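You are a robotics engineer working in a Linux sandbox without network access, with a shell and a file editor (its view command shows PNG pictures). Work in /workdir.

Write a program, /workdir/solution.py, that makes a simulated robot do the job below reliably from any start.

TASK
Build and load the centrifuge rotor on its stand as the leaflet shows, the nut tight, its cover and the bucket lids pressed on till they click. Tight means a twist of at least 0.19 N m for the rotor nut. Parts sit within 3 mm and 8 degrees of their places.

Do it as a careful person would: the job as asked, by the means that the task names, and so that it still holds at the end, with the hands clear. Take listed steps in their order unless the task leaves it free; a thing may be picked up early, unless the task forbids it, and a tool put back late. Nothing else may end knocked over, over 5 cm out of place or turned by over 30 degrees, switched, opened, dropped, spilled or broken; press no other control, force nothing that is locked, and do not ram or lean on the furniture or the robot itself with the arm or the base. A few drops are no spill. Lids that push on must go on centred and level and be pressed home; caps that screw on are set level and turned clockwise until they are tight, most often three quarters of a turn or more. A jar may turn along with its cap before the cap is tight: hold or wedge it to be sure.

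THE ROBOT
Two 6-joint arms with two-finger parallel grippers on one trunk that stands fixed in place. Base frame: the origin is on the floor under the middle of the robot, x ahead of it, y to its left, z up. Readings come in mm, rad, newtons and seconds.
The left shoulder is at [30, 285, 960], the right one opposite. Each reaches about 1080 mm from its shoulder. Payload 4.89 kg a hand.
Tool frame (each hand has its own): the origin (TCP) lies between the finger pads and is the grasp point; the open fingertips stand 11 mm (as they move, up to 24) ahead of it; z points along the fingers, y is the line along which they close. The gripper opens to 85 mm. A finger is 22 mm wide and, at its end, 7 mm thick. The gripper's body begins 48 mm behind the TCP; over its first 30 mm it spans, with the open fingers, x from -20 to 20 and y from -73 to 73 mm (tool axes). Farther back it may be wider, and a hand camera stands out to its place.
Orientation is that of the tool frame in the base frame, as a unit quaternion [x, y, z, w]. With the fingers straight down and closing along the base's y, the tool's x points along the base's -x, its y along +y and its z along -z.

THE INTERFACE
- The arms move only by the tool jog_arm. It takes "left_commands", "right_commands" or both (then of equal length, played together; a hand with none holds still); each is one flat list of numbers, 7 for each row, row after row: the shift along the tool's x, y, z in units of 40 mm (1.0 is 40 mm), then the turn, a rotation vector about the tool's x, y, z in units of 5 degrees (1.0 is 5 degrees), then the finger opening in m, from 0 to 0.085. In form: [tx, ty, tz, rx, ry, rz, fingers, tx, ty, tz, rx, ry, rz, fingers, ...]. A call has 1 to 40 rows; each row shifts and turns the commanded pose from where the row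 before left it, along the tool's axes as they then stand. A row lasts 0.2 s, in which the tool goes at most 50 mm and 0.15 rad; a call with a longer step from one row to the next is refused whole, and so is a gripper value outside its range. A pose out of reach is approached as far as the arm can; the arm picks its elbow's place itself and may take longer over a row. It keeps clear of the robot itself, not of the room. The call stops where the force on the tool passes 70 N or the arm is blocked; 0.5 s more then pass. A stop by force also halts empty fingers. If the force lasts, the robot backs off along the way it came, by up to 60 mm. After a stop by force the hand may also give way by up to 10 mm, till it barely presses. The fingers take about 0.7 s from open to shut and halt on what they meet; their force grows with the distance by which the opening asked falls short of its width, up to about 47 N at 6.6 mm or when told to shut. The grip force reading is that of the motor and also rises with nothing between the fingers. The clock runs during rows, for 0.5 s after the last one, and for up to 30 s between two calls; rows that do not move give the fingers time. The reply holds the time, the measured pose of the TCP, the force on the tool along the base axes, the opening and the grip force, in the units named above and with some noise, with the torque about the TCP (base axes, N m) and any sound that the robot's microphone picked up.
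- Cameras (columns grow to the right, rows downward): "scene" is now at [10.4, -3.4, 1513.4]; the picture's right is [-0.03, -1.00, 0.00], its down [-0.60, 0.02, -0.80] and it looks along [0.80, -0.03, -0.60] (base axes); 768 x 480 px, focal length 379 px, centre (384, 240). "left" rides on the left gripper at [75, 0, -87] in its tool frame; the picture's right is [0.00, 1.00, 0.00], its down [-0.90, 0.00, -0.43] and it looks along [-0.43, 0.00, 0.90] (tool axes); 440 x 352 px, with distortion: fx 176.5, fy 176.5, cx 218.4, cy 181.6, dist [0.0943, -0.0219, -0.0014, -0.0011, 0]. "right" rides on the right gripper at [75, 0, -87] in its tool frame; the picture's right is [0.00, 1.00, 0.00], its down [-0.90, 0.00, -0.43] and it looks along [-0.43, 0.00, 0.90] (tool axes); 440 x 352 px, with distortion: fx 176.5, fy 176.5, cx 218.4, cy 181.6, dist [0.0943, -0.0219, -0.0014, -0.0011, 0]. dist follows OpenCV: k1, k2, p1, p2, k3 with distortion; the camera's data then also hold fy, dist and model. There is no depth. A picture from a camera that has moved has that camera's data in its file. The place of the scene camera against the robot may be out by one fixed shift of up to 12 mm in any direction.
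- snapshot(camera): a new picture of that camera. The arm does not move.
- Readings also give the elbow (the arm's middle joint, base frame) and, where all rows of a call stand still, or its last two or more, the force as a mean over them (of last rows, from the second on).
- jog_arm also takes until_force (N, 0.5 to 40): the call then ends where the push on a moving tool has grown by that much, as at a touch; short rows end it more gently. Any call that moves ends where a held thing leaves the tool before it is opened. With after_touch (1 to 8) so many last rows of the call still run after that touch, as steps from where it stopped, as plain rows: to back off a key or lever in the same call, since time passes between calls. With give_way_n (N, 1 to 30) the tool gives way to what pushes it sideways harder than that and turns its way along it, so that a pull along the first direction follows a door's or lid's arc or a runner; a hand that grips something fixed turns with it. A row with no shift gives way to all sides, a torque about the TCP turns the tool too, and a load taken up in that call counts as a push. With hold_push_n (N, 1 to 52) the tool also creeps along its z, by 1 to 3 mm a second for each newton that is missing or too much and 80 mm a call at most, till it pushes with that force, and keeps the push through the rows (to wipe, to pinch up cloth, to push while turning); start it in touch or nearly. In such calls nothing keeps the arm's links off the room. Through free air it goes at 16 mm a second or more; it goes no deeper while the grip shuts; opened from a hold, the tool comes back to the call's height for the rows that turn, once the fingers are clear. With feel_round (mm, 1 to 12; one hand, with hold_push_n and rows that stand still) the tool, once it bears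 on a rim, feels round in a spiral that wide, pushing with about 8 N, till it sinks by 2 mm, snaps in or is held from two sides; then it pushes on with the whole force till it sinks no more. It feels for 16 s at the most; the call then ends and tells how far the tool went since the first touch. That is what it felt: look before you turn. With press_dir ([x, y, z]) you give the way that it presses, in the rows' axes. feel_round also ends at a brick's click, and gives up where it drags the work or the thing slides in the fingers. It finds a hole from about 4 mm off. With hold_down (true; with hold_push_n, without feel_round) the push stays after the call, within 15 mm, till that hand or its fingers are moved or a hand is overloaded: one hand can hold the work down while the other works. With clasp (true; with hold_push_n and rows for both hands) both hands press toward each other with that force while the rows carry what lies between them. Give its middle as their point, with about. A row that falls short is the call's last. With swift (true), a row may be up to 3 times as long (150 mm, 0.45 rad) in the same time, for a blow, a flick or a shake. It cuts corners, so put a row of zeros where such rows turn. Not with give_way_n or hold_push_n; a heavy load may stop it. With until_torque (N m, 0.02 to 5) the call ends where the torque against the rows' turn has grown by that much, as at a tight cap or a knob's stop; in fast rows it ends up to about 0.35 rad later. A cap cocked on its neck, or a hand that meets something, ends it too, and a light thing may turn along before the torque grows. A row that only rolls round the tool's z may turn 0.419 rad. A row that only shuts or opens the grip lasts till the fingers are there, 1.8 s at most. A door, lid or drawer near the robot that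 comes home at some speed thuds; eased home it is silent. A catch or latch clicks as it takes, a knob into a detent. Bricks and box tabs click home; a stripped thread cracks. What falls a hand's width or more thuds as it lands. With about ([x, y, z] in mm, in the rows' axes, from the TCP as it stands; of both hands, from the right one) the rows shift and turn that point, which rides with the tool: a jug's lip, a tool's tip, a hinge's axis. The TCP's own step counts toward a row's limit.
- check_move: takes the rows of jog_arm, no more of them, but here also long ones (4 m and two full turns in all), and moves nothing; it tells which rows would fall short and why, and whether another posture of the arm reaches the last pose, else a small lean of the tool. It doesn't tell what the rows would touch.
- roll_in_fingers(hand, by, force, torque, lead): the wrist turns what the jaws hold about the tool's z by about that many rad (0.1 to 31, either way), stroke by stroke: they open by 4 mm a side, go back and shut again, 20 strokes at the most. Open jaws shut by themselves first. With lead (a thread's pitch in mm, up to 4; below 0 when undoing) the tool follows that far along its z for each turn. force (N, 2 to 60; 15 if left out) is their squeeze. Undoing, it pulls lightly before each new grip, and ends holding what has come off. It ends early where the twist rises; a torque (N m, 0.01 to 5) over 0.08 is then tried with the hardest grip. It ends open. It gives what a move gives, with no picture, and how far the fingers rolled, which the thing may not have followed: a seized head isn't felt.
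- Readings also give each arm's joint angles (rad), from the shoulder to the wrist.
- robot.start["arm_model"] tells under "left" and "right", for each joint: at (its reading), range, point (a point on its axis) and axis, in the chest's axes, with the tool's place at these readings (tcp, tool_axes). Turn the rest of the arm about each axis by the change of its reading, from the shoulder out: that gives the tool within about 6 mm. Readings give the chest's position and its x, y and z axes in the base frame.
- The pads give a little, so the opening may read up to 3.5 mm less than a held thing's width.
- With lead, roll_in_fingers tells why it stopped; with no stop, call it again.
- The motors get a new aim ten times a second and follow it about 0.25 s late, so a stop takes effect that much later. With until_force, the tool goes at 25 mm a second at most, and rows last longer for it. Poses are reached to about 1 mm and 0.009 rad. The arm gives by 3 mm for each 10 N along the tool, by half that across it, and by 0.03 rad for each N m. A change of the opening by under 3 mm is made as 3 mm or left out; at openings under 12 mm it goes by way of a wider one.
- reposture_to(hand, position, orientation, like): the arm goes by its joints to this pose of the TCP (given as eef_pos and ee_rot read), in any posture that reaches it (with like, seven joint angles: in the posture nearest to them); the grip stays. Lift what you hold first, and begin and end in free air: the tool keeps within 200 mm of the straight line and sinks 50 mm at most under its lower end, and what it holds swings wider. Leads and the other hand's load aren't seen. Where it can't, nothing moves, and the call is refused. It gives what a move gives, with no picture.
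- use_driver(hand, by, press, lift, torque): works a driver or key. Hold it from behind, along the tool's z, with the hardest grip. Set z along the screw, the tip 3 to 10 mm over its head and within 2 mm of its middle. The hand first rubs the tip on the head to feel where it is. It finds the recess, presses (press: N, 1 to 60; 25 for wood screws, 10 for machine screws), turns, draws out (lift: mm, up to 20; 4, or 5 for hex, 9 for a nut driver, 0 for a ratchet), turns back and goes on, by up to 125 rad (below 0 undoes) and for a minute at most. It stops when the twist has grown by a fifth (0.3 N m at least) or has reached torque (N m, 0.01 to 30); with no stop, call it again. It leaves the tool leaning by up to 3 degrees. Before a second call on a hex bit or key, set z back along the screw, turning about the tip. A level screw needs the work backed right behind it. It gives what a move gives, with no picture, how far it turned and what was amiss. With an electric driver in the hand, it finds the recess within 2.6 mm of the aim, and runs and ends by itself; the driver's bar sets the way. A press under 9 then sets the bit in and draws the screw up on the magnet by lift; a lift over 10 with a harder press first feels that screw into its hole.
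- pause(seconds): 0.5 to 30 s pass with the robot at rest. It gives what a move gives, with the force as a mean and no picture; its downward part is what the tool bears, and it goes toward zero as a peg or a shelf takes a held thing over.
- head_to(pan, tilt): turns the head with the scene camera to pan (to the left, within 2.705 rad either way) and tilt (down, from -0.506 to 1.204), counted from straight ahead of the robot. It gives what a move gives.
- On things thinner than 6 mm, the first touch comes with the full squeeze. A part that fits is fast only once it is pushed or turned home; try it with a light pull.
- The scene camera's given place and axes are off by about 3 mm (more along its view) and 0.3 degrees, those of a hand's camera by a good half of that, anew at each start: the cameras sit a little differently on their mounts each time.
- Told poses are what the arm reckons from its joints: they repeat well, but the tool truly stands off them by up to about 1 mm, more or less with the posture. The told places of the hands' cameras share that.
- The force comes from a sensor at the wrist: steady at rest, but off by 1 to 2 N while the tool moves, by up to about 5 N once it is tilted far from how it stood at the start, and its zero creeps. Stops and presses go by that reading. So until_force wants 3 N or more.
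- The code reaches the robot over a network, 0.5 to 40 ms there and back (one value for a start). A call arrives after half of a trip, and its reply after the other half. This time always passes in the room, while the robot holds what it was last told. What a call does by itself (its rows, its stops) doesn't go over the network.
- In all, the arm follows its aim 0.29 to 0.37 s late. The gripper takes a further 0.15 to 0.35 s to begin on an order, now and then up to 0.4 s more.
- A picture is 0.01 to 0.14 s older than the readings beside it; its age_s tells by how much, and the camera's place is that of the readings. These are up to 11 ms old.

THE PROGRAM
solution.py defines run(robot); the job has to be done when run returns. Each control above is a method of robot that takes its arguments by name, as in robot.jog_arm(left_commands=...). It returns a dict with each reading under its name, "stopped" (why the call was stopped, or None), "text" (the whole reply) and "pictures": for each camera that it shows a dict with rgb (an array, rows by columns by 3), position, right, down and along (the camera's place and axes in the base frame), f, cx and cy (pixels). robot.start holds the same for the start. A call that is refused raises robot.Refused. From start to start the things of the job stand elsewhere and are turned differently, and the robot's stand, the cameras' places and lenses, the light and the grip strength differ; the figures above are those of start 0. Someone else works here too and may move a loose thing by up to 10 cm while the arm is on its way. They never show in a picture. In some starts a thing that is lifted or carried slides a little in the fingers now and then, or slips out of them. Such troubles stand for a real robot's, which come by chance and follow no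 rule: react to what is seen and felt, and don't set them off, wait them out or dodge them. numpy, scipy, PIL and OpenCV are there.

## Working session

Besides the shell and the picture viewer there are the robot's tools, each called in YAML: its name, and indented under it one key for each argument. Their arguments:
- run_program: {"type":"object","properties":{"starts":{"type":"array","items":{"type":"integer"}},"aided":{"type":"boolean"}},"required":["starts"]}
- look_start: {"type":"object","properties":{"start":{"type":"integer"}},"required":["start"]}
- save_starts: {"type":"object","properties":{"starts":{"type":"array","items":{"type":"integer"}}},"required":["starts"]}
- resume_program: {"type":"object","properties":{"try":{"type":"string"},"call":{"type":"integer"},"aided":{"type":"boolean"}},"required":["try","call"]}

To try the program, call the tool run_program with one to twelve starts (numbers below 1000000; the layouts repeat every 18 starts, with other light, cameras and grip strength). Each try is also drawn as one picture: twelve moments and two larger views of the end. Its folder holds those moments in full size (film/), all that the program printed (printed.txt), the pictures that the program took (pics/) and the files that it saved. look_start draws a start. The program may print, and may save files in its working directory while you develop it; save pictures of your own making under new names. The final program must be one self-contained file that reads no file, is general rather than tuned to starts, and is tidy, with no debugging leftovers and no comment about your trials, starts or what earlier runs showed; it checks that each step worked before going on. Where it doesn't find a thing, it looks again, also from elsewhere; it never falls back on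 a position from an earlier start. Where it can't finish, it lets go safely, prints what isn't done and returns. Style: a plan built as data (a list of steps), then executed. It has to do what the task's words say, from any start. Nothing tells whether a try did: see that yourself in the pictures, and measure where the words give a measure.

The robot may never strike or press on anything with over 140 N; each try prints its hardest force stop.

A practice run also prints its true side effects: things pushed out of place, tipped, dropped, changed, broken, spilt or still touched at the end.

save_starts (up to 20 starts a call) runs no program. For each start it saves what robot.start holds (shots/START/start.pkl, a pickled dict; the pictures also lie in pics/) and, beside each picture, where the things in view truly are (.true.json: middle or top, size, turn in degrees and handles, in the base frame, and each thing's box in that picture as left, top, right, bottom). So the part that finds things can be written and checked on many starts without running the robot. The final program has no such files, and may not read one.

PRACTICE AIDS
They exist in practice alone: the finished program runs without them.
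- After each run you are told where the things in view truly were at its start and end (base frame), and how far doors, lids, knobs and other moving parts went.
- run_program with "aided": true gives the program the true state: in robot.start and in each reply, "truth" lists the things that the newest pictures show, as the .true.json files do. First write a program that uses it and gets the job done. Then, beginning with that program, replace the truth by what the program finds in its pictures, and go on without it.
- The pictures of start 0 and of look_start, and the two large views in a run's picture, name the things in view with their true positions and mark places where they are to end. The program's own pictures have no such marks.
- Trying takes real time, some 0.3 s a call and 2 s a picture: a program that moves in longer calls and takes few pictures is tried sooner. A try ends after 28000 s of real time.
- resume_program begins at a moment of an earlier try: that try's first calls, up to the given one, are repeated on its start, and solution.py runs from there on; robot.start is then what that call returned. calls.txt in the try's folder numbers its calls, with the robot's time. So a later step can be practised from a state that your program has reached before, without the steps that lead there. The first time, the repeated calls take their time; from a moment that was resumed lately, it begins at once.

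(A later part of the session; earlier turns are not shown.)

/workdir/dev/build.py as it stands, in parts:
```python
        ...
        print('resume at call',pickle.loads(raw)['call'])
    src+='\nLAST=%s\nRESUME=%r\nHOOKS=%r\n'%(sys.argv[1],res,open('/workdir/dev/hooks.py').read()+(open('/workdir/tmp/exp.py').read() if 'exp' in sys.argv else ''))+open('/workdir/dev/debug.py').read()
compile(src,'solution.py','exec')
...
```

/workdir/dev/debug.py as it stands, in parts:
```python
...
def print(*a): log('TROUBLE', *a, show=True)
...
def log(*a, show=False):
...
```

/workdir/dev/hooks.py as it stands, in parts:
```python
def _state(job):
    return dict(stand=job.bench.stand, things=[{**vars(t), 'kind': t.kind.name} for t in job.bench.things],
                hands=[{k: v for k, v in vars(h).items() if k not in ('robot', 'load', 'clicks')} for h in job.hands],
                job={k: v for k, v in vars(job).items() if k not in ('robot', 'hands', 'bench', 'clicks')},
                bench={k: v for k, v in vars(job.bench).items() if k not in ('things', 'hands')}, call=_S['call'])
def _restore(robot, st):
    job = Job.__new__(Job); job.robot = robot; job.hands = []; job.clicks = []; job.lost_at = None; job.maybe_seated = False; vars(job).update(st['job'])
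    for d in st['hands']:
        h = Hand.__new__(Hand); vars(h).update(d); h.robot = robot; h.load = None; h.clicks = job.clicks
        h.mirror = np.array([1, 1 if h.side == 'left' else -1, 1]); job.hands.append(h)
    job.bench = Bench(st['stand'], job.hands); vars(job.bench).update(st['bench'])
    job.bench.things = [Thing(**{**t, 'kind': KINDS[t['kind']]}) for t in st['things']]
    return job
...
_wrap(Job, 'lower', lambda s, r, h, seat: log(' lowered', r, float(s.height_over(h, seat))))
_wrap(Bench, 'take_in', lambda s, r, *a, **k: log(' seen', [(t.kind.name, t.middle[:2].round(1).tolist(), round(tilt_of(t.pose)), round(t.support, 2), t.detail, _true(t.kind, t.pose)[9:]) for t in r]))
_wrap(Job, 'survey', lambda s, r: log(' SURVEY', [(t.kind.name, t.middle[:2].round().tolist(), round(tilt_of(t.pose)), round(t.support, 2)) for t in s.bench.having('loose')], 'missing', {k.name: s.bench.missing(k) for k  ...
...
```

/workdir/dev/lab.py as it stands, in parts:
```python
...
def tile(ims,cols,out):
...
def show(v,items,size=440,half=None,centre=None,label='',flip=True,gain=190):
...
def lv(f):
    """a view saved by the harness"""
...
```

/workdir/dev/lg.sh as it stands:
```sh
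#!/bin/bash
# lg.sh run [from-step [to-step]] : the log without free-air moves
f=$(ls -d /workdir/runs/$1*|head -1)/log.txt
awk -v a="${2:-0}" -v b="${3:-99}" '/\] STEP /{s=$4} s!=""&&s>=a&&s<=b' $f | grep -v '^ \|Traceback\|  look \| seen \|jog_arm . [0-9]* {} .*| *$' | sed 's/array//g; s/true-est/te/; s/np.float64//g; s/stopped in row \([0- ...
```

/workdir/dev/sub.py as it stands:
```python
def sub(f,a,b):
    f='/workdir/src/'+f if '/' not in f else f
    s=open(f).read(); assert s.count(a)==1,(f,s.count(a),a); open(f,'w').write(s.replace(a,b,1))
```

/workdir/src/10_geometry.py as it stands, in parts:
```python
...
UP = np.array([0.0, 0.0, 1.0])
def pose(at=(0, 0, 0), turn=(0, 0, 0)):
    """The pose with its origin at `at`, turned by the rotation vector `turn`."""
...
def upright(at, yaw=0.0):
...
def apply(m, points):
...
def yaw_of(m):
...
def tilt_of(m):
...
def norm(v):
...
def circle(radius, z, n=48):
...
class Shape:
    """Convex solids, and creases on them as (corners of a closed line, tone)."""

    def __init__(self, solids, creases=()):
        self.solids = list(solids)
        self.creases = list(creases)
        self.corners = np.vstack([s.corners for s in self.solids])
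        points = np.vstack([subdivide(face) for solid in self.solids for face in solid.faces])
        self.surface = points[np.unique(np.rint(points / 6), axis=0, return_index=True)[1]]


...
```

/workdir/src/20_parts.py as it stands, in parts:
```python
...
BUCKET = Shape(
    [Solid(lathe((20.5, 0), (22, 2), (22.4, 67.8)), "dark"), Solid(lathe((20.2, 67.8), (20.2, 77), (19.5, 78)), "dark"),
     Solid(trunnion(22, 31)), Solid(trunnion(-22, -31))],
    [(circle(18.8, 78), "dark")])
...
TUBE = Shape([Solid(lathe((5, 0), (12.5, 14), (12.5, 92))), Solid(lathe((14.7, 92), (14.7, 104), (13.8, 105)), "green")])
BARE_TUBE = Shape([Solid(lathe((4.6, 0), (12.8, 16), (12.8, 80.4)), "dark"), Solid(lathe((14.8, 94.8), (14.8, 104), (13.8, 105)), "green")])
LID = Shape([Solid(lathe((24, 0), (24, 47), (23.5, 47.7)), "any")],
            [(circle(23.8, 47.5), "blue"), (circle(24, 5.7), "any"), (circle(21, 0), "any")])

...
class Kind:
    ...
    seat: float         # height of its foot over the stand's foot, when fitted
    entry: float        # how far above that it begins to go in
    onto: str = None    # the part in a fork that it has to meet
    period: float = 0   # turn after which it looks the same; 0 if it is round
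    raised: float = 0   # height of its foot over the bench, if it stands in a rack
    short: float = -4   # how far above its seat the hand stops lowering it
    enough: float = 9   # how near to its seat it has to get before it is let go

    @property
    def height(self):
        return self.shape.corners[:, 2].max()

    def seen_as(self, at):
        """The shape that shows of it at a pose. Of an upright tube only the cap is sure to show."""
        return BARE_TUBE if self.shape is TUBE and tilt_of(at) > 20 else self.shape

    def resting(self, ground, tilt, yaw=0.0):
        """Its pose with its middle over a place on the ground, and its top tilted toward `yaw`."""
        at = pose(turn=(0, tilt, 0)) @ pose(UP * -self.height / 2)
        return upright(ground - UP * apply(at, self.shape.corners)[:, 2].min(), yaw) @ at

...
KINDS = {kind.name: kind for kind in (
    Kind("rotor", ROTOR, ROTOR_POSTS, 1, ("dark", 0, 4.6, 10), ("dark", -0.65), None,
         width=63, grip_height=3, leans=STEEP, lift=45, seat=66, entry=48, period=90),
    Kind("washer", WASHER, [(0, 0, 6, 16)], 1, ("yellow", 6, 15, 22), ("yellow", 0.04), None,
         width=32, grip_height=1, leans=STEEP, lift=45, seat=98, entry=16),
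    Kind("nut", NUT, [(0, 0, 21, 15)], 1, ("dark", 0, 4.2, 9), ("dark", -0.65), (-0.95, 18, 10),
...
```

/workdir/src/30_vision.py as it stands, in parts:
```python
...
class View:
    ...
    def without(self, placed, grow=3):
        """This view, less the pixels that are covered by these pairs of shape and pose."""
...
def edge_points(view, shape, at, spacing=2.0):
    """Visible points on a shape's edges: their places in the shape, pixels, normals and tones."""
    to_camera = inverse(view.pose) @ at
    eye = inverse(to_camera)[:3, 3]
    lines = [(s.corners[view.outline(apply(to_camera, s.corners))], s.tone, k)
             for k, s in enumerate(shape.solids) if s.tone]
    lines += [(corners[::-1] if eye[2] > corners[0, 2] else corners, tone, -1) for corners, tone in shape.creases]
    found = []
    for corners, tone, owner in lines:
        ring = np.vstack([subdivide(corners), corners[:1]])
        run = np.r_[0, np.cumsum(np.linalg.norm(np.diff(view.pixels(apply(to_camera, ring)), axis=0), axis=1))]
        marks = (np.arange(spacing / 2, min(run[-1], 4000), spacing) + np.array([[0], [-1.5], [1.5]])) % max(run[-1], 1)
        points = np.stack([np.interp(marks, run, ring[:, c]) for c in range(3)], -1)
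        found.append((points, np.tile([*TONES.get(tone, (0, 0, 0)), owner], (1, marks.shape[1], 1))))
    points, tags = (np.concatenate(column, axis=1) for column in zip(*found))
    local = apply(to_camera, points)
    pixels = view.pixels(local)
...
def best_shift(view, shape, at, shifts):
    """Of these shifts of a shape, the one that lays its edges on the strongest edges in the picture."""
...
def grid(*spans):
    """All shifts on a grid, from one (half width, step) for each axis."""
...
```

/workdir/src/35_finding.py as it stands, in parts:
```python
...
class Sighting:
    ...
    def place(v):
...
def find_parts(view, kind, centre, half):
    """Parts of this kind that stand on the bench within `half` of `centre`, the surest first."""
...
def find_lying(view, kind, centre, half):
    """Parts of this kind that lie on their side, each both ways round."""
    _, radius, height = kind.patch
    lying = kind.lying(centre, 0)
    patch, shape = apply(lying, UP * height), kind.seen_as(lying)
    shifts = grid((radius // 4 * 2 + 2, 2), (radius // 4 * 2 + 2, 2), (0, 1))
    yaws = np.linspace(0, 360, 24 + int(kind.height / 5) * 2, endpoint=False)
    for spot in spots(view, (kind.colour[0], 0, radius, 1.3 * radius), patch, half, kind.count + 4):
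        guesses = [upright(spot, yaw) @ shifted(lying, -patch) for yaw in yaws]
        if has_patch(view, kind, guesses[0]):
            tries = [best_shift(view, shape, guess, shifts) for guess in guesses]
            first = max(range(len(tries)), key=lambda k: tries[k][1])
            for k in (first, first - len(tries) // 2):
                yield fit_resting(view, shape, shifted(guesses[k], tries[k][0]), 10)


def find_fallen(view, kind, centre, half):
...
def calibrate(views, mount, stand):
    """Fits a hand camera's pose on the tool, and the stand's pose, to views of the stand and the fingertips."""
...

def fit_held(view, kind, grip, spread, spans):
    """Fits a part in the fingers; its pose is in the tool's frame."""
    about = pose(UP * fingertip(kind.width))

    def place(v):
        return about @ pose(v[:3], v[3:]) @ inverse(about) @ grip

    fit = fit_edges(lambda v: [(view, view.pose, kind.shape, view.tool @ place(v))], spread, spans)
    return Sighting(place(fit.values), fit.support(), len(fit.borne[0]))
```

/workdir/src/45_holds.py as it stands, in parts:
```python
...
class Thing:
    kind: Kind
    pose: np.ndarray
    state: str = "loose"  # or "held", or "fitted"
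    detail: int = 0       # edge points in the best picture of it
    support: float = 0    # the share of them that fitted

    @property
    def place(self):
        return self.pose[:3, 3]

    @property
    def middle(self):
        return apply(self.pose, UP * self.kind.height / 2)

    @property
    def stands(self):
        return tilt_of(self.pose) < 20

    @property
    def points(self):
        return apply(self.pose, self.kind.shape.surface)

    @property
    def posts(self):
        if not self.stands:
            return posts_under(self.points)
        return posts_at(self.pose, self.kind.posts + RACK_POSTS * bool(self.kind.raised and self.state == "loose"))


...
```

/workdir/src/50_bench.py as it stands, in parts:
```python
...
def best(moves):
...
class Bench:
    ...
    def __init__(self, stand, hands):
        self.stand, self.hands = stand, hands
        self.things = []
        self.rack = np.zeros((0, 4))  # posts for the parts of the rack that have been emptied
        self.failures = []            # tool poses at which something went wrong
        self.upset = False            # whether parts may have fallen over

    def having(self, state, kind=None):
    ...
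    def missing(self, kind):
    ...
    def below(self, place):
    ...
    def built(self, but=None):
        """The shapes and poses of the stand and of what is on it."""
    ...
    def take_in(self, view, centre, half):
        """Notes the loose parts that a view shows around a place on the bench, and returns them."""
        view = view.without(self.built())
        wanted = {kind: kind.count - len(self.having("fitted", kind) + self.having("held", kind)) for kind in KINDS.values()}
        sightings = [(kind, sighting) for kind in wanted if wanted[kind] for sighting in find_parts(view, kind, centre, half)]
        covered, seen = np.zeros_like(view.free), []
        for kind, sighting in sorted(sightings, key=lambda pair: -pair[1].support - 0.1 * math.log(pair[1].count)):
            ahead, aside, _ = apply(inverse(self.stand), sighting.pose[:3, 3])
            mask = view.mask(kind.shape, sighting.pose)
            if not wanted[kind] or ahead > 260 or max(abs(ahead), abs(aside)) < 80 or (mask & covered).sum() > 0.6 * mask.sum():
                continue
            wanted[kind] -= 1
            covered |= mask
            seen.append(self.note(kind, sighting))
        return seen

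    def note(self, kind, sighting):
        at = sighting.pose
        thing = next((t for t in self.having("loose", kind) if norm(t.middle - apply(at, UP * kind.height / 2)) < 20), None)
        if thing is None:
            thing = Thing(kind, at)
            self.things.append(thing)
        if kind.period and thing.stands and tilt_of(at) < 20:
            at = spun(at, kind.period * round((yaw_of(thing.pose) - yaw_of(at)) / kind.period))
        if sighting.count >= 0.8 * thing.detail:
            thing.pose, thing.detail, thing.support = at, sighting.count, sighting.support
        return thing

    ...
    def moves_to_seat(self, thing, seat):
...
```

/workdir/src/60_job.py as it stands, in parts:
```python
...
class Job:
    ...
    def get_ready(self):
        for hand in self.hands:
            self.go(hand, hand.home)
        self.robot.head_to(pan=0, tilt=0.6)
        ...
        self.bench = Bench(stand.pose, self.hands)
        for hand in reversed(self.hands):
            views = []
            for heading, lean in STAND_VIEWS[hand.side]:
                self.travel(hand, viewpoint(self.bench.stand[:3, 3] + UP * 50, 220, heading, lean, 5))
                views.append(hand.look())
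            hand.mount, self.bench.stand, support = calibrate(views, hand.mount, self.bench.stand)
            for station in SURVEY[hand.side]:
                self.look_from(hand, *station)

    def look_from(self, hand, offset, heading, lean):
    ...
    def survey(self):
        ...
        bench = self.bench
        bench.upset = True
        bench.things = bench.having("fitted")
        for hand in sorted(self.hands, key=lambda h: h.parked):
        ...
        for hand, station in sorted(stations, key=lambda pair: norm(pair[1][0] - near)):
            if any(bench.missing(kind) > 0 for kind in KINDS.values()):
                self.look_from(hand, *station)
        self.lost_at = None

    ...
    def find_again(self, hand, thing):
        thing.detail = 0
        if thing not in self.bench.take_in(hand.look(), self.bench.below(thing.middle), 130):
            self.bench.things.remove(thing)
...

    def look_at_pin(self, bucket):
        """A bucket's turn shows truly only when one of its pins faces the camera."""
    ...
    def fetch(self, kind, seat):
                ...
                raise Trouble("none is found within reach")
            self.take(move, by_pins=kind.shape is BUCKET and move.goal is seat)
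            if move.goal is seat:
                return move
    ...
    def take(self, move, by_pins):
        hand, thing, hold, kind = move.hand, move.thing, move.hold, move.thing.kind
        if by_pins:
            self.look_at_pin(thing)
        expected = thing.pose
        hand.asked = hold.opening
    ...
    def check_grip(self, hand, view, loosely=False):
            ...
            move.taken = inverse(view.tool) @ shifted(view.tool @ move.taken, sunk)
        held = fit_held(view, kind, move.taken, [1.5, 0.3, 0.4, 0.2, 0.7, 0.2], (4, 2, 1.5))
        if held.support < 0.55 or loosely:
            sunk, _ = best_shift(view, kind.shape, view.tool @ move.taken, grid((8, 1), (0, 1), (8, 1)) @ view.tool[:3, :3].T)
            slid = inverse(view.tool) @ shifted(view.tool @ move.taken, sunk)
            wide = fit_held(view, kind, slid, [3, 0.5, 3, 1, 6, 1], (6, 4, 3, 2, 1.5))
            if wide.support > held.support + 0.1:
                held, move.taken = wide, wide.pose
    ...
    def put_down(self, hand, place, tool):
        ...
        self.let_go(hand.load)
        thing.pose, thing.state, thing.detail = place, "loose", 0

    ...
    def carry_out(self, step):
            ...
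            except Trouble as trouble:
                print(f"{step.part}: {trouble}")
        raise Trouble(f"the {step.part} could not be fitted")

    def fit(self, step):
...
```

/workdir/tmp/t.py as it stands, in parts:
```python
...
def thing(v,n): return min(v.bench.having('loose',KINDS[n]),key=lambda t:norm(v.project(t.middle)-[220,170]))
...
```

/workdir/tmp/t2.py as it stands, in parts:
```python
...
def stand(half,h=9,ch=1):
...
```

```bash
cd /workdir && cat > tmp/e.py <<'EOF'
import sys; sys.path.insert(0,'dev')
from sub import sub
G='10_geometry.py'
sub(G,'''    """Convex solids, and creases on them as (corners of a closed line, tone)."""

    def __init__(self, solids, creases=()):
        self.solids = list(solids)
        self.creases = list(creases)
''','''    """Convex solids, with closed lines on them as (corners, tone).

    A crease has that tone within it, a band has it above.
    """

    def __init__(self, solids, creases=(), bands=()):
        self.solids, self.creases, self.bands = list(solids), list(creases), list(bands)
''')
sub('30_vision.py','''for corners, tone in shape.creases]
''','''for corners, tone in shape.creases]
    lines += [(corners[::-1], tone, -1) for corners, tone in shape.bands]
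''')
P='20_parts.py'
sub(P,'''[(circle(23.8, 47.5), "blue"), (circle(24, 5.7), "any"), (circle(21, 0), "any")])''','''[(circle(23.8, 47.5), "blue"), (circle(21, 0), "any")], [(circle(24, 5.7), "light")])''')
sub(P,'''    def seen_as(self, at):
        """The shape that shows of it at a pose. Of an upright tube only the cap is sure to show."""
        return BARE_TUBE if self.shape is TUBE and tilt_of(at) > 20 else self.shape
''','''    @property
    def bare(self):
        """Its shape as seen in the open. Of a tube in a rack or a sleeve only the cap is sure to show."""
        return BARE_TUBE if self.shape is TUBE else self.shape
''')
F='35_finding.py'
sub(F,'patch, shape = apply(lying, UP * height), kind.seen_as(lying)','patch, shape = apply(lying, UP * height), kind.bare')
sub(F,'def fit_held(view, kind, grip, spread, spans):','def fit_held(view, kind, shape, grip, spread, spans):')
sub(F,'(view, view.pose, kind.shape, view.tool @ place(v))','(view, view.pose, shape, view.tool @ place(v))')
B='50_bench.py'
sub(B,'''        self.upset = False            # whether parts may have fallen over''','''        self.upset = set()            # the kinds of which a part may have fallen over''')
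sub(B,'''        sightings = [(kind, sighting) for kind in wanted if wanted[kind] for sighting in find_parts(view, kind, centre, half)]
''','''        sightings = [(sighting.weight, kind, sighting) for kind in wanted if wanted[kind]
                     for sighting in find_parts(view, kind, centre, half)]
        sightings += [(0.9 * sighting.weight, kind, sighting) for kind in self.upset if wanted[kind]
                      for sighting in find_fallen(view, kind, centre, half)]
''')
sub(B,'''for kind, sighting in sorted(sightings, key=lambda pair: -pair[1].support - 0.1 * math.log(pair[1].count)):''','''for _, kind, sighting in sorted(sightings, key=lambda entry: -entry[0]):''')
sub(B,'''        if sighting.count >= 0.8 * thing.detail:
            thing.pose, thing.detail, thing.support = at, sighting.count, sighting.support''','''        if sighting.weight >= 0.85 * thing.weight:
            thing.pose, thing.weight, thing.support = at, sighting.weight, sighting.support''')
sub('45_holds.py','''    detail: int = 0       # edge points in the best picture of it
    support: float = 0    # the share of them that fitted''','''    weight: float = 0     # of the best sighting of it
    support: float = 0''')
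J='60_job.py'
sub(J,'''        bench.upset = True
''','')
sub(J,'''            if any(bench.missing(kind) > 0 for kind in KINDS.values()):
                self.look_from(hand, *station)''','''            missing = {kind for kind in KINDS.values() if bench.missing(kind) > 0}
            if missing:
                bench.upset |= missing
                self.look_from(hand, *station)''')
sub(J,'''        thing.detail = 0
''','''        thing.weight = 0
''')
sub(J,'thing.pose, thing.state, thing.detail = place','thing.pose, thing.state, thing.weight = place')
sub(J,'''            self.take(move, by_pins=kind.shape is BUCKET and move.goal is seat)
''','''            by_pins = kind.shape is BUCKET and move.goal is seat
            if by_pins:
                self.look_at_pin(move.thing)
                move = best(self.bench.moves_to_seat(move.thing, seat))
                if move is None:
                    continue
            self.take(move, by_pins)
''')
sub(J,'''        if by_pins:
            self.look_at_pin(thing)
''','')
sub(J,'held = fit_held(view, kind, move.taken,','held = fit_held(view, kind, kind.shape, move.taken,')
sub(J,'''            sunk, _ = best_shift(view, kind.shape, view.tool @ move.taken, grid((8, 1), (0, 1), (8, 1)) @ view.tool[:3, :3].T)''','''            sunk, _ = best_shift(view, kind.bare, view.tool @ move.taken, grid((8, 1), (0, 1), (8, 1)) @ view.tool[:3, :3].T)''')
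sub(J,'wide = fit_held(view, kind, slid,','wide = fit_held(view, kind, kind.bare, slid,')
sub(J,'if wide.support > held.support + 0.1:','if wide.weight > held.weight + (0 if loosely else 1):')
sub(J,'''                print(f"{step.part}: {trouble}")
''','''                print(f"{step.part}: {trouble}")
                self.bench.upset.add(step.kind)
''')
sub(J,'''        for hand in reversed(self.hands):
            views = []''','''        stands = []
        for hand in reversed(self.hands):
            views = []''')
sub(J,'''            hand.mount, self.bench.stand, support = calibrate(views, hand.mount, self.bench.stand)
''','''            hand.mount, stand, support = calibrate(views, hand.mount, self.bench.stand)
            stands.append([*stand[:3, 3], yaw_of(stand)])
            self.bench.stand = upright(np.mean(stands, 0)[:3], np.mean(stands, 0)[3])
''')
sub('/workdir/dev/hooks.py','round(t.support, 2), t.detail,','round(t.support, 2), round(t.weight, 1),')
sub('/workdir/dev/debug.py',"bench={k: v for k, v in vars(job.bench).items() if k not in ('things', 'hands')}","bench={**{k: v for k, v in vars(job.bench).items() if k not in ('things', 'hands')}, 'upset': [k.name for k in job.bench.upset]}")
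sub('/workdir/dev/debug.py',"vars(job.bench).update(st['bench'])\n","vars(job.bench).update(st['bench']); job.bench.upset = {KINDS[n] for n in job.bench.upset}\n")
EOF
python3 tmp/e.py; python3 tmp/t1.py | grep -A1 lid; cat > tmp/up.py <<'EOF'
# close views of upright parts: how do the fallen hypotheses rank against the upright one?
import sys,time; sys.path.insert(0,'dev')
from lab import *
from multiprocessing import Pool
def one(f):
    v=lv(f); B=v.bench; out=[]
    if v.r['load']: return out
    view=v.without(B.built())
    for t in B.having('loose'):
        kind=t.kind
        if not kind.patch or norm((t.middle-v.tool[:3,3])[:2])>70 or norm(t.middle-v.eye)>260: continue
        c=B.below(t.middle); near=lambda s:norm(apply(s.pose,UP*kind.height/2)-t.middle)<35
        a=max([s.weight for s in find_parts(view,kind,c,60) if near(s)],default=0)
        b=max([(s.weight,round(tilt_of(s.pose))) for s in find_fallen(view,kind,c,60) if near(s)],default=(0,0))
        out.append((kind.name,f[5:15]+f[-8:-4],a,*b))
    return out
if __name__=='__main__':
    fs=sorted(sum((glob.glob('runs/%s*/v*.pkl'%r) for r in sys.argv[1:]),[]))
    with Pool(2) as p: R=sum(p.map(one,fs),[])
    for n in KINDS:
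        r=[x for x in R if x[0]==n]
        if r: print(n,len(r),'median up %.1f'%np.median([x[2] for x in r]),[(x[1],round(x[2],1),round(x[3],1),x[4]) for x in r if x[3]>0.8*x[2] or not x[2]])
EOF
time python3 tmp/up.py 016 018 019
```

```text
100 lid t90 spots [[-10.0, -10.0]] 1.6s
      [('7.2', '0.81', 90, 0, 11), ('4.0', '0.62', 90, 180, 11), ('1.1', '0.42', 180, 90, 11), ('-2.6', '0.20', 180, 90, 43)]
126 lid t90 spots [[-2.0, -2.0]] 1.3s
      [('4.5', '0.68', 90, 180, 3), ('2.2', '0.52', 90, 0, 3), ('-0.7', '0.30', 180, 90, 3)]
111 lid t180 spots [[2.0, -6.0]] 0.6s
      [('3.8', '0.63', 0, 180, 8), ('3.5', '0.59', 180, 0, 8), ('1.4', '0.45', 90, 90, 5), ('-0.7', '0.29', 90, 90, 5)]
145 lid t180 spots [[-10.0, -10.0]] 1.2s
      [('5.2', '0.78', 0, 180, 8), ('4.9', '0.73', 180, 0, 8), ('2.5', '0.56', 90, 90, 8), ('2.2', '0.55', 90, 90, 9)]
nut 5 median up 3.7 []
cover 6 median up 4.1 [('016_start40061', 0, 0, 0)]
bucket 85 median up 0.0 [('016_start30108', 0, 0, 0), ('018_start30113', 0, 0, 0), ('018_start30194', 0, 0, 0), ('018_start30196', 0, 0, 0), ('018_start30205', 0, 0, 0), ('018_start30207', 0, 0, 0), ('018_start30216', 0, 0, 0), ('018_start30218', 0, 0, 0), ('018_start30227', 0, 0, 0), ('018_start30229', 0, 0, 0), ('018_start30238', 0, 0, 0), ('018_start30240', 0, 0, 0), ('018_start30249', 0, 0, 0), ('018_start30251', 0, 0, 0), ('018_start30260', 0, 0, 0), ('018_start30262', 0, 0, 0), ('018_start30271', 0, 0, 0), ('018_start30273', 0, 0, 0), ('019_start60116', 0, 0, 0), ('019_start60118', 0, 0, 0), ('019_start60127', 0, 0, 0), ('019_start60129', 0, 0, 0), ('019_start60138', 0, 0, 0), ('019_start60140', 0, 0, 0), ('019_start60149', 0, 0, 0), ('019_start60151', 0, 0, 0), ('019_start60160', 0, 0, 0), ('019_start60162', 0, 0, 0), ('019_start60171', 0, 0, 0),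 ('019_start60173', 0, 0, 0), ('019_start60182', 0, 0, 0), ('019_start60184', 0, 0, 0), ('019_start60193', 0, 0, 0), ('019_start60195', 0, 0, 0), ('019_start60204', 0, 0, 0), ('019_start60206', 0, 0, 0), ('019_start60215', 0, 0, 0), ('019_start60217', 0, 0, 0), ('019_start60226', 0, 0, 0), ('019_start60228', 0, 0, 0), ('019_start60237', 0, 0, 0), ('019_start60239', 0, 0, 0), ('019_start60248', 0, 0, 0), ('019_start60250', 0, 0, 0), ('019_start60259', 0, 0, 0), ('019_start60261', 0, 0, 0), ('019_start60270', 0, 0, 0), ('019_start60272', 0, 0, 0), ('019_start60281', 0, 0, 0), ('019_start60283', 0, 0, 0)]
sleeve 4 median up 7.4 []
tube 5 median up 4.9 []
lid 5 median up 7.8 [('016_start60082', 0, 0, 0)]Traceback (most recent call last):
  File "/workdir/tmp/e.py", line 92, in <module>
    sub('/workdir/dev/debug.py',"bench={k: v for k, v in vars(job.bench).items() if k not in ('things', 'hands')}","bench={**{k: v for k, v in vars(job.bench).items() if k not in ('things', 'hands')}, 'upset': [k.name for k in job.bench.upset]}")
    ~~~^^^^^^^^^^^^^^^^^^^^^^^^^^^^^^^^^^^^^^^^^^^^^^^^^^^^^^^^^^^^^^^^^^^^^^^^^^^^^^^^^^^^^^^^^^^^^^^^^^^^^^^^^^^^^^^^^^^^^^^^^^^^^^^^^^^^^^^^^^^^^^^^^^^^^^^^^^^^^^^^^^^^^^^^^^^^^^^^^^^^^^^^^^^^^^^^^^^^^^^^^^^^^^^^^^^^^^^^^^^^^^^^^^^^^^^^^^^^^^^
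  File "/workdir/dev/sub.py", line 3, in sub
    s=open(f).read(); assert s.count(a)==1,(f,s.count(a),a); open(f,'w').write(s.replace(a,b,1))
                             ^^^^^^^^^^^^^
AssertionError: ('/workdir/dev/debug.py', 0, "bench={k: v for k, v in vars(job.bench).items() if k not in ('things', 'hands')}")

real	0m43.057s
user	1m16.873s
sys	0m1.115s
```

```bash
cd /workdir && cat > tmp/e.py <<'EOF'
import sys; sys.path.insert(0,'dev')
from sub import sub
sub('/workdir/dev/hooks.py',"bench={k: v for k, v in vars(job.bench).items() if k not in ('things', 'hands')}","bench={**{k: v for k, v in vars(job.bench).items() if k not in ('things', 'hands')}, 'upset': [k.name for k in job.bench.upset]}")
sub('/workdir/dev/hooks.py',"vars(job.bench).update(st['bench'])\n","vars(job.bench).update(st['bench']); job.bench.upset = {KINDS[n] for n in job.bench.upset}\n")
EOF
python3 tmp/e.py; cat > tmp/t3.py <<'EOF'
import sys,time; sys.path.insert(0,'dev')
from lab import *
ims=[]
for run,c,name,xy in [('022',126,'lid',(645,-160)),('022',111,'lid',(644,-510)),('022',145,'lid',(644,-510)),('022',113,'lid',(644,-510)),('022',129,'lid',(645,-160))]:
    v=lv(glob.glob('runs/%s*/v%04d.pkl'%(run,c))[0]); kind=KINDS[name]
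    t=min((t for t in v.bench.things if t.kind is kind),key=lambda t:norm(t.middle[:2]-xy))
    cen=v.bench.below(t.middle)
    S=[*find_fallen(v,kind,cen,60),*find_parts(v,kind,cen,60)]
    for s in (sorted(S,key=lambda s:-s.weight)*2)[:2]:
        ims.append(show(v,[(kind.shape,s.pose)],300,label='%d %.2f/%d t%d a%d'%(c,s.support,s.count,tilt_of(s.pose),math.degrees(math.acos(np.clip(s.pose[:3,2]@t.pose[:3,2],-1,1))))))
tile(ims[::2]+ims[1::2],5,'tmp/a.png')
EOF
python3 tmp/t3.py
```

```text
(no output)
```

View /workdir/tmp/a.png

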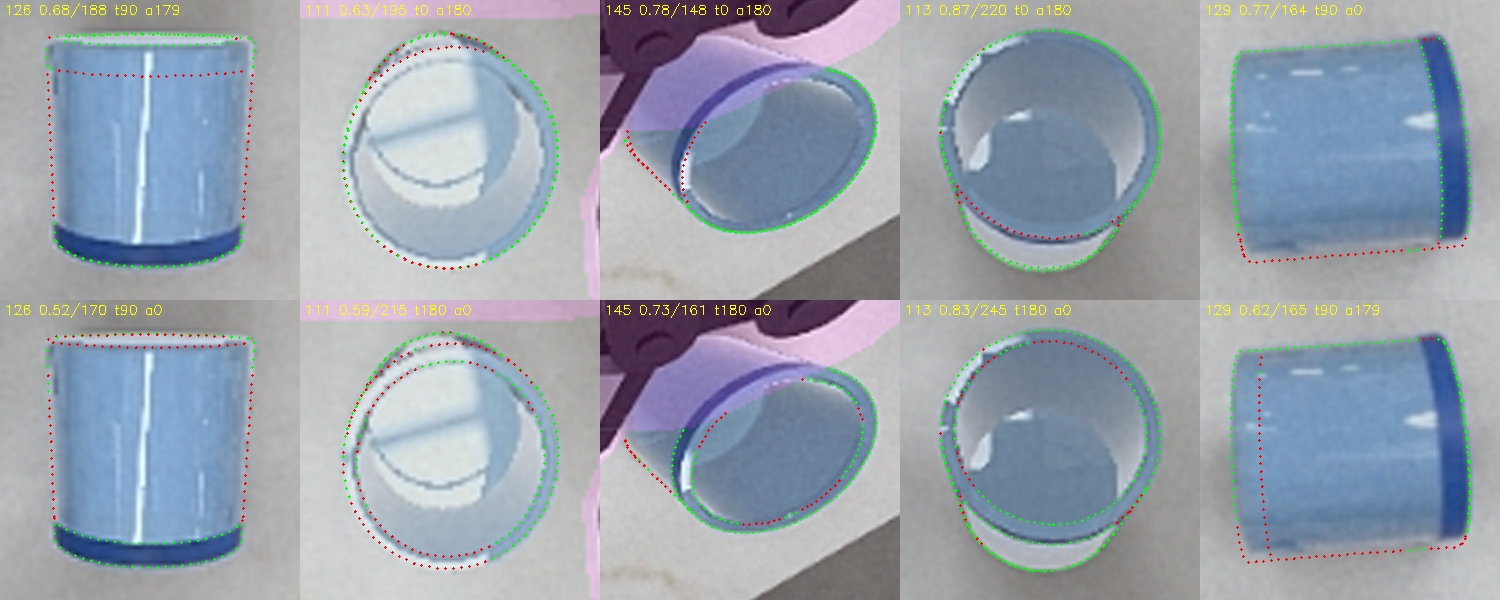

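```bash
cd /workdir && cat > tmp/e.py <<'EOF'
import sys; sys.path.insert(0,'dev')
from sub import sub
sub('20_parts.py','''(circle(21, 0), "any")], [(circle(24, 5.7), "light")])''','''(circle(21, 0), "any")],
            [(circle(24, 5.7), "light")] * 3)  # only the band tells a lid's ends apart, so it counts threefold''')
EOF
python3 tmp/e.py; python3 tmp/t1.py | grep -A1 lid; python3 dev/build.py 20
```

```text
100 lid t90 spots [[-10.0, -10.0]] 2.1s
      [('8.8', '0.84', 90, 0, 11), ('2.1', '0.48', 90, 180, 11), ('0.8', '0.40', 180, 90, 11), ('-2.6', '0.22', 180, 90, 42)]
126 lid t90 spots [[-2.0, -2.0]] 1.7s
      [('4.2', '0.63', 90, 2, 4), ('3.3', '0.57', 90, 179, 4), ('-0.7', '0.31', 180, 90, 3)]
111 lid t180 spots [[2.0, -6.0]] 0.8s
      [('3.6', '0.58', 0, 180, 8), ('2.6', '0.51', 180, 0, 8), ('1.2', '0.43', 90, 90, 5), ('0.2', '0.36', 90, 90, 6)]
145 lid t180 spots [[-10.0, -10.0]] 1.6s
      [('6.1', '0.79', 180, 0, 8), ('4.5', '0.70', 0, 180, 8), ('1.8', '0.48', 90, 90, 8), ('-2.1', '0.22', 90, 90, 24)]
```

run_program:
  starts: [3,4]
  aided: true

```text
start 3: the program ran to its end; ended at 2263 s after 729 calls; force stops 0; side effects: none; picture: runs/023_start3/film.png
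truly, at the start (base frame, mm): centrifuge rotor middle [710.0, 344.0, 916.0], turned -73.0 degrees; clamp washer middle [686.0, 159.0, 903.0], turned -124.0 degrees; rotor bucket middle [858.0, -100.0, 939.0], turned -106.0 degrees; tube sleeve middle [760.0, -139.0, 923.0], turned -99.0 degrees; crude oil tube middle [864.0, 390.0, 956.0], turned -64.0 degrees; rotor bucket middle [962.0, -198.0, 939.0], turned -69.0 degrees; tube sleeve middle [773.0, -226.0, 923.0], turned -94.0 degrees; crude oil tube middle [888.0, 339.0, 956.0], turned -64.0 degrees; rotor bucket middle [858.0, -215.0, 939.0], turned -107.0 degrees; tube sleeve middle [841.0, -300.0, 923.0], turned -63.0 degrees; crude oil tube middle [913.0, 289.0, 956.0], turned -64.0 degrees; rotor bucket middle [951.0, -410.0, 939.0], turned -122.0 degrees; tube sleeve middle [721.0, -417.0, 923.0], turned -101.0 degrees; crude oil tube middle [937.0, 238.0, 957.0], turned -64.0 degrees; rotor nut middle [647.0, 67.0, 910.0], turned -72.0 degrees; nut cover middle [661.0, -24.0, 906.0], turned -83.0 degrees
truly, at the end (base frame, mm): centrifuge rotor middle [820.0, 50.0, 982.0], turned -92.0 degrees; rotor bucket middle [824.0, 117.0, 961.0], turned -92.0 degrees; tube sleeve middle [886.0, 48.0, 985.0], turned -99.0 degrees; crude oil tube middle [645.0, 400.0, 914.0], turned 91.0 degrees; rotor bucket middle [755.0, 53.0, 961.0], turned 178.0 degrees; tube sleeve middle [818.0, -15.0, 985.0], turned -89.0 degrees; crude oil tube middle [644.0, 576.0, 914.0], turned -89.0 degrees; rotor bucket middle [886.0, 48.0, 961.0], turned 178.0 degrees; tube sleeve middle [824.0, 117.0, 986.0], turned -25.0 degrees; crude oil tube middle [823.0, 117.0, 979.0], turned -91.0 degrees; rotor bucket middle [818.0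, -15.0, 961.0], turned 88.0 degrees; tube sleeve middle [755.0, 53.0, 985.0], turned -72.0 degrees; crude oil tube middle [886.0, 49.0, 979.0], turned -55.0 degrees; rotor nut middle [820.0, 50.0, 1015.0], turned -68.0 degrees; nut cover middle [820.0, 50.0, 1025.0], turned -63.0 degrees; bucket lid middle [659.0, -103.0, 924.0], turned -111.0 degrees
[154 511s] TROUBLE bucket: it has slipped out of the fingers
[221 711s] TROUBLE bucket: it has slipped out of the fingers
[258 843s] TROUBLE bucket: the bucket is not where it was
[330 1073s] TROUBLE bucket: none is found within reach
[365 1212s] TROUBLE bucket: the bucket is not where it was
[368 1230s] TROUBLE bucket: the tube is not where it was
[368 1230s] TROUBLE bucket: none is found within reach
[403 1373s] TROUBLE bucket: the bucket has been moved
[406 1389s] TROUBLE bucket: the bucket has been moved
[417 1424s] TROUBLE bucket: it has slipped out of the fingers
[579 1846s] TROUBLE tube: the tube is not where it was
[581 1855s] TROUBLE tube: the tube is not where it was
[581 1855s] TROUBLE tube: none is found within reach
[620 1969s] TROUBLE tube: it has slipped out of the fingers
[655 2062s] TROUBLE tube: the tube is not where it was
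[663 2084s] TROUBLE tube: the fingers missed the tube
[665 2089s] TROUBLE tube: the tube is not where it was
[667 2094s] TROUBLE tube: the tube is not where it was
[684 2142s] TROUBLE tube: it has slipped out of the fingers
[723 2242s] TROUBLE tube: the fingers missed the tube
[725 2247s] TROUBLE tube: the right arm did not get where it was sent
[727 2255s] TROUBLE tube: the right arm did not get where it was sent
[728 2261s] TROUBLE tube: the right arm did not get where it was sent
[729 2263s] TROUBLE tube: the right arm did not get where it was sent
[729 2263s] FAILED 14 Trouble('the tube could not be fitted')

start 4: the program ran to its end; ended at 1132 s after 460 calls; force stops 0; side effects: none; picture: runs/023_start4/film.png
truly, at the start (base frame, mm): centrifuge rotor middle [717.0, 297.0, 916.0], turned -92.0 degrees; clamp washer middle [745.0, 175.0, 903.0], turned -118.0 degrees; rotor bucket middle [865.0, -116.0, 939.0], turned -62.0 degrees; tube sleeve middle [780.0, -128.0, 923.0], turned -84.0 degrees; crude oil tube middle [941.0, 349.0, 956.0], turned -116.0 degrees; rotor bucket middle [883.0, -205.0, 939.0], turned -88.0 degrees; tube sleeve middle [773.0, -228.0, 923.0], turned -57.0 degrees; crude oil tube middle [917.0, 299.0, 956.0], turned -116.0 degrees; rotor bucket middle [884.0, -290.0, 939.0], turned -90.0 degrees; tube sleeve middle [771.0, -299.0, 923.0], turned -103.0 degrees; crude oil tube middle [893.0, 248.0, 956.0], turned -116.0 degrees; rotor bucket middle [892.0, -425.0, 939.0], turned -93.0 degrees; tube sleeve middle [796.0, -374.0, 923.0], turned -111.0 degrees; crude oil tube middle [869.0, 198.0, 956.0], turned -116.0 degrees; rotor nut middle [638.0, 45.0, 910.0], turned -111.0 degrees; nut cover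 middle [703.0, 51.0, 906.0], turned -77.0 degrees
truly, at the end (base frame, mm): centrifuge rotor middle [820.0, 50.0, 982.0], turned -90.0 degrees; clamp washer middle [820.0, 50.0, 1001.0], turned -108.0 degrees; rotor bucket middle [886.0, 50.0, 961.0], turned 0.0 degrees; crude oil tube middle [754.0, 51.0, 979.0], turned -145.0 degrees; rotor bucket middle [819.0, 117.0, 961.0], turned -90.0 degrees; rotor bucket middle [821.0, -16.0, 961.0], turned -90.0 degrees; rotor bucket middle [755.0, 50.0, 961.0], turned 0.0 degrees; tube sleeve middle [754.0, 50.0, 985.0], turned -77.0 degrees; rotor nut middle [820.0, 50.0, 1015.0], turned -109.0 degrees; nut cover middle [820.0, 50.0, 1025.0], turned -87.0 degrees; bucket lid middle [886.0, 50.0, 1014.0], turned -79.0 degrees; bucket lid middle [819.0, 117.0, 1014.0], turned -109.0 degrees; bucket lid middle [821.0, -16.0, 1014.0], turned -52.0 degrees; bucket lid middle [755.0, 50.0, 1014.0], turned -69.0 degrees; tube holder middle [905.0, 273.0, 921.0], turned -116.0 degrees; leaflet middle [1102.0, -8.0, 1033.0], turned -88.0 degrees
[425 1049s] TROUBLE lid: the lid is not where it was
[460 1132s] END
```

```bash
cd /workdir && cat runs/023_start3/printed.txt | head -40; W=210 dev/lg.sh 023_start3 5 7 | grep -v "jog_arm\|grip \|sight\|pause" | head -70
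```

```text
[154 511s] TROUBLE bucket: it has slipped out of the fingers
[221 711s] TROUBLE bucket: it has slipped out of the fingers
[258 843s] TROUBLE bucket: the bucket is not where it was
[330 1073s] TROUBLE bucket: none is found within reach
[365 1212s] TROUBLE bucket: the bucket is not where it was
[368 1230s] TROUBLE bucket: the tube is not where it was
[368 1230s] TROUBLE bucket: none is found within reach
[403 1373s] TROUBLE bucket: the bucket has been moved
[406 1389s] TROUBLE bucket: the bucket has been moved
[417 1424s] TROUBLE bucket: it has slipped out of the fingers
[579 1846s] TROUBLE tube: the tube is not where it was
[581 1855s] TROUBLE tube: the tube is not where it was
[581 1855s] TROUBLE tube: none is found within reach
[620 1969s] TROUBLE tube: it has slipped out of the fingers
[655 2062s] TROUBLE tube: the tube is not where it was
[663 2084s] TROUBLE tube: the fingers missed the tube
[665 2089s] TROUBLE tube: the tube is not where it was
[667 2094s] TROUBLE tube: the tube is not where it was
[684 2142s] TROUBLE tube: it has slipped out of the fingers
[723 2242s] TROUBLE tube: the fingers missed the tube
[725 2247s] TROUBLE tube: the right arm did not get where it was sent
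[727 2255s] TROUBLE tube: the right arm did not get where it was sent
[728 2261s] TROUBLE tube: the right arm did not get where it was sent
[729 2263s] TROUBLE tube: the right arm did not get where it was sent
[729 2263s] FAILED 14 Trouble('the tube could not be fitted')
[127 448s] STEP 5 bucket 1
[127 448s] choose right bucket at [858. -99. 940.] tilt 0: h34 l24 -> [819. 116. 922.] tilt 0 h51 l24 merit 24.0
[142 486s] lowered True 1.21
[145 490s] RESULT bucket 1 [([818.0, 116.0], [921.0, 1000.0], -90.0, 1)]
[145 490s] STEP 6 bucket 3
[145 490s] choose right bucket at [ 952. -410. 939.] tilt 0: h-3 l12 -> [822. -16. 922.] tilt 0 h31 l12 merit 27.6
[154 511s] TROUBLE bucket: it has slipped out of the fingers
[186 615s] SURVEY [('sleeve', [760.0, -138.0], 0, 0.95), ('sleeve', [773.0, -226.0], 0, 0.99), ('sleeve', [842.0, -300.0], 0, 1.0), ('bucket', [963.0, -197.0], 0, 0.91), ('bucket', [980.0, -475.0], 90, 0.83), (
[186 615s] choose right bucket at [ 980. -475. 923.] tilt 90: h-53 l20 -> [ 609. -510. 923.] tilt 90 h-0 l20 merit 24.8
[199 656s] choose right bucket at [ 648. -510. 923.] tilt 90: h-0 l48 -> [ 648. -510. 900.] tilt 0 h-10 l42 merit 29.7
[211 686s] choose right bucket at [ 963. -197. 939.] tilt 0: h33 l20 -> [822. -16. 922.] tilt 0 h11 l20 merit 24.6
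[221 711s] TROUBLE bucket: it has slipped out of the fingers
[255 827s] SURVEY [('sleeve', [760.0, -138.0], 0, 0.98), ('sleeve', [773.0, -226.0], 0, 1.0), ('sleeve', [841.0, -300.0], 0, 0.99), ('lid', [659.0, -103.0], 0, 0.97), ('lid', [610.0, -331.0], 0, 0.9), ('lid', [
[255 827s] choose right bucket at [ 650. -526. 923.] tilt 90: h-90 l32 -> [ 647. -405. 900.] tilt 0 h-0 l58 merit 14.7
[258 843s] TROUBLE bucket: the bucket is not where it was
[258 843s] choose right bucket at [ 649. -512. 939.] tilt 0: h-85 l8 -> [822. -16. 922.] tilt 0 h31 l8 merit 22.7
[274 893s] lowered True 0.14
[277 896s] RESULT bucket 3 [([820.0, -16.0], [922.0, 1000.0], 89.0, 0)]
[277 896s] STEP 7 bucket 2
[277 896s] choose left tube at [864. 391. 957.] tilt 0: h-10 l42 -> [678. 367. 912.] tilt 88 h-45 l46 merit 22.6
[291 946s] choose left tube at [937. 239. 957.] tilt 0: h-30 l30 -> [645. 242. 912.] tilt 88 h-90 l58 merit 22.2
[303 987s] choose left tube at [888. 341. 957.] tilt 0: h-10 l42 -> [592. 575. 912.] tilt 88 h-0 l46 merit 25.7
[316 1031s] choose left tube at [912. 289. 958.] tilt 0: h-10 l36 -> [592. 470. 912.] tilt 88 h-0 l52 merit 26.8
[330 1073s] choose None
[330 1073s] TROUBLE bucket: none is found within reach
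[362 1195s] SURVEY [('tube', [645.0, 190.0], 88, 0.85), ('tube', [717.0, 332.0], 88, 0.8), ('tube', [644.0, 577.0], 88, 0.91), ('bucket', [951.0, -14.0], 0, 0.5), ('lid', [659.0, -103.0], 0, 0.95), ('sleeve', [
[362 1195s] choose left bucket at [951. -14. 939.] tilt 0: h-56 l36 -> [755. 50. 922.] tilt 0 h-20 l36 merit 16.2
[365 1212s] TROUBLE bucket: the bucket is not where it was
[365 1212s] choose left tube at [644. 471. 914.] tilt 88: h0 l2 -> [592. 435. 912.] tilt 88 h-0 l2 merit 37.4
[368 1230s] TROUBLE bucket: the tube is not where it was
[368 1230s] choose None
[368 1230s] TROUBLE bucket: none is found within reach
[400 1355s] SURVEY [('tube', [645.0, 191.0], 88, 0.88), ('tube', [716.0, 332.0], 88, 0.9), ('tube', [644.0, 577.0], 88, 0.92), ('lid', [658.0, -103.0], 0, 0.95), ('sleeve', [761.0, -137.0], 0, 0.96), ('sleeve',
[400 1355s] choose right bucket at [1023. -141. 923.] tilt 90: h45 l32 -> [ 609. -510. 923.] tilt 90 h-0 l32 merit 22.8
[403 1373s] TROUBLE bucket: the bucket has been moved
[403 1373s] choose right bucket at [1018. -144. 923.] tilt 90: h-135 l48 -> [ 857. -160. 900.] tilt 0 h20 l42 merit 14.0
[406 1389s] TROUBLE bucket: the bucket has been moved
[406 1389s] choose right bucket at [1022. -141. 922.] tilt 90: h45 l32 -> [ 609. -510. 923.] tilt 90 h-0 l32 merit 19.1
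[417 1424s] TROUBLE bucket: it has slipped out of the fingers
[451 1533s] SURVEY [('sleeve', [760.0, -138.0], 0, 0.98), ('sleeve', [774.0, -225.0], 0, 1.0), ('sleeve', [841.0, -299.0], 0, 0.99), ('lid', [610.0, -330.0], 0, 0.88), ('lid', [659.0, -103.0], 0, 0.94), ('lid',
[451 1533s] choose right bucket at [ 618. -499. 923.] tilt 90: h-8 l60 -> [ 648. -510. 900.] tilt 0 h-10 l30 merit 24.4
[466 1575s] choose right bucket at [ 648. -510. 939.] tilt 0: h-0 l8 -> [755. 50. 922.] tilt 0 h0 l8 merit 23.9
[483 1627s] lowered True 0.62
[486 1630s] RESULT bucket 2 [([754.0, 51.0], [922.0, 1000.0], 179.0, 0)]
```

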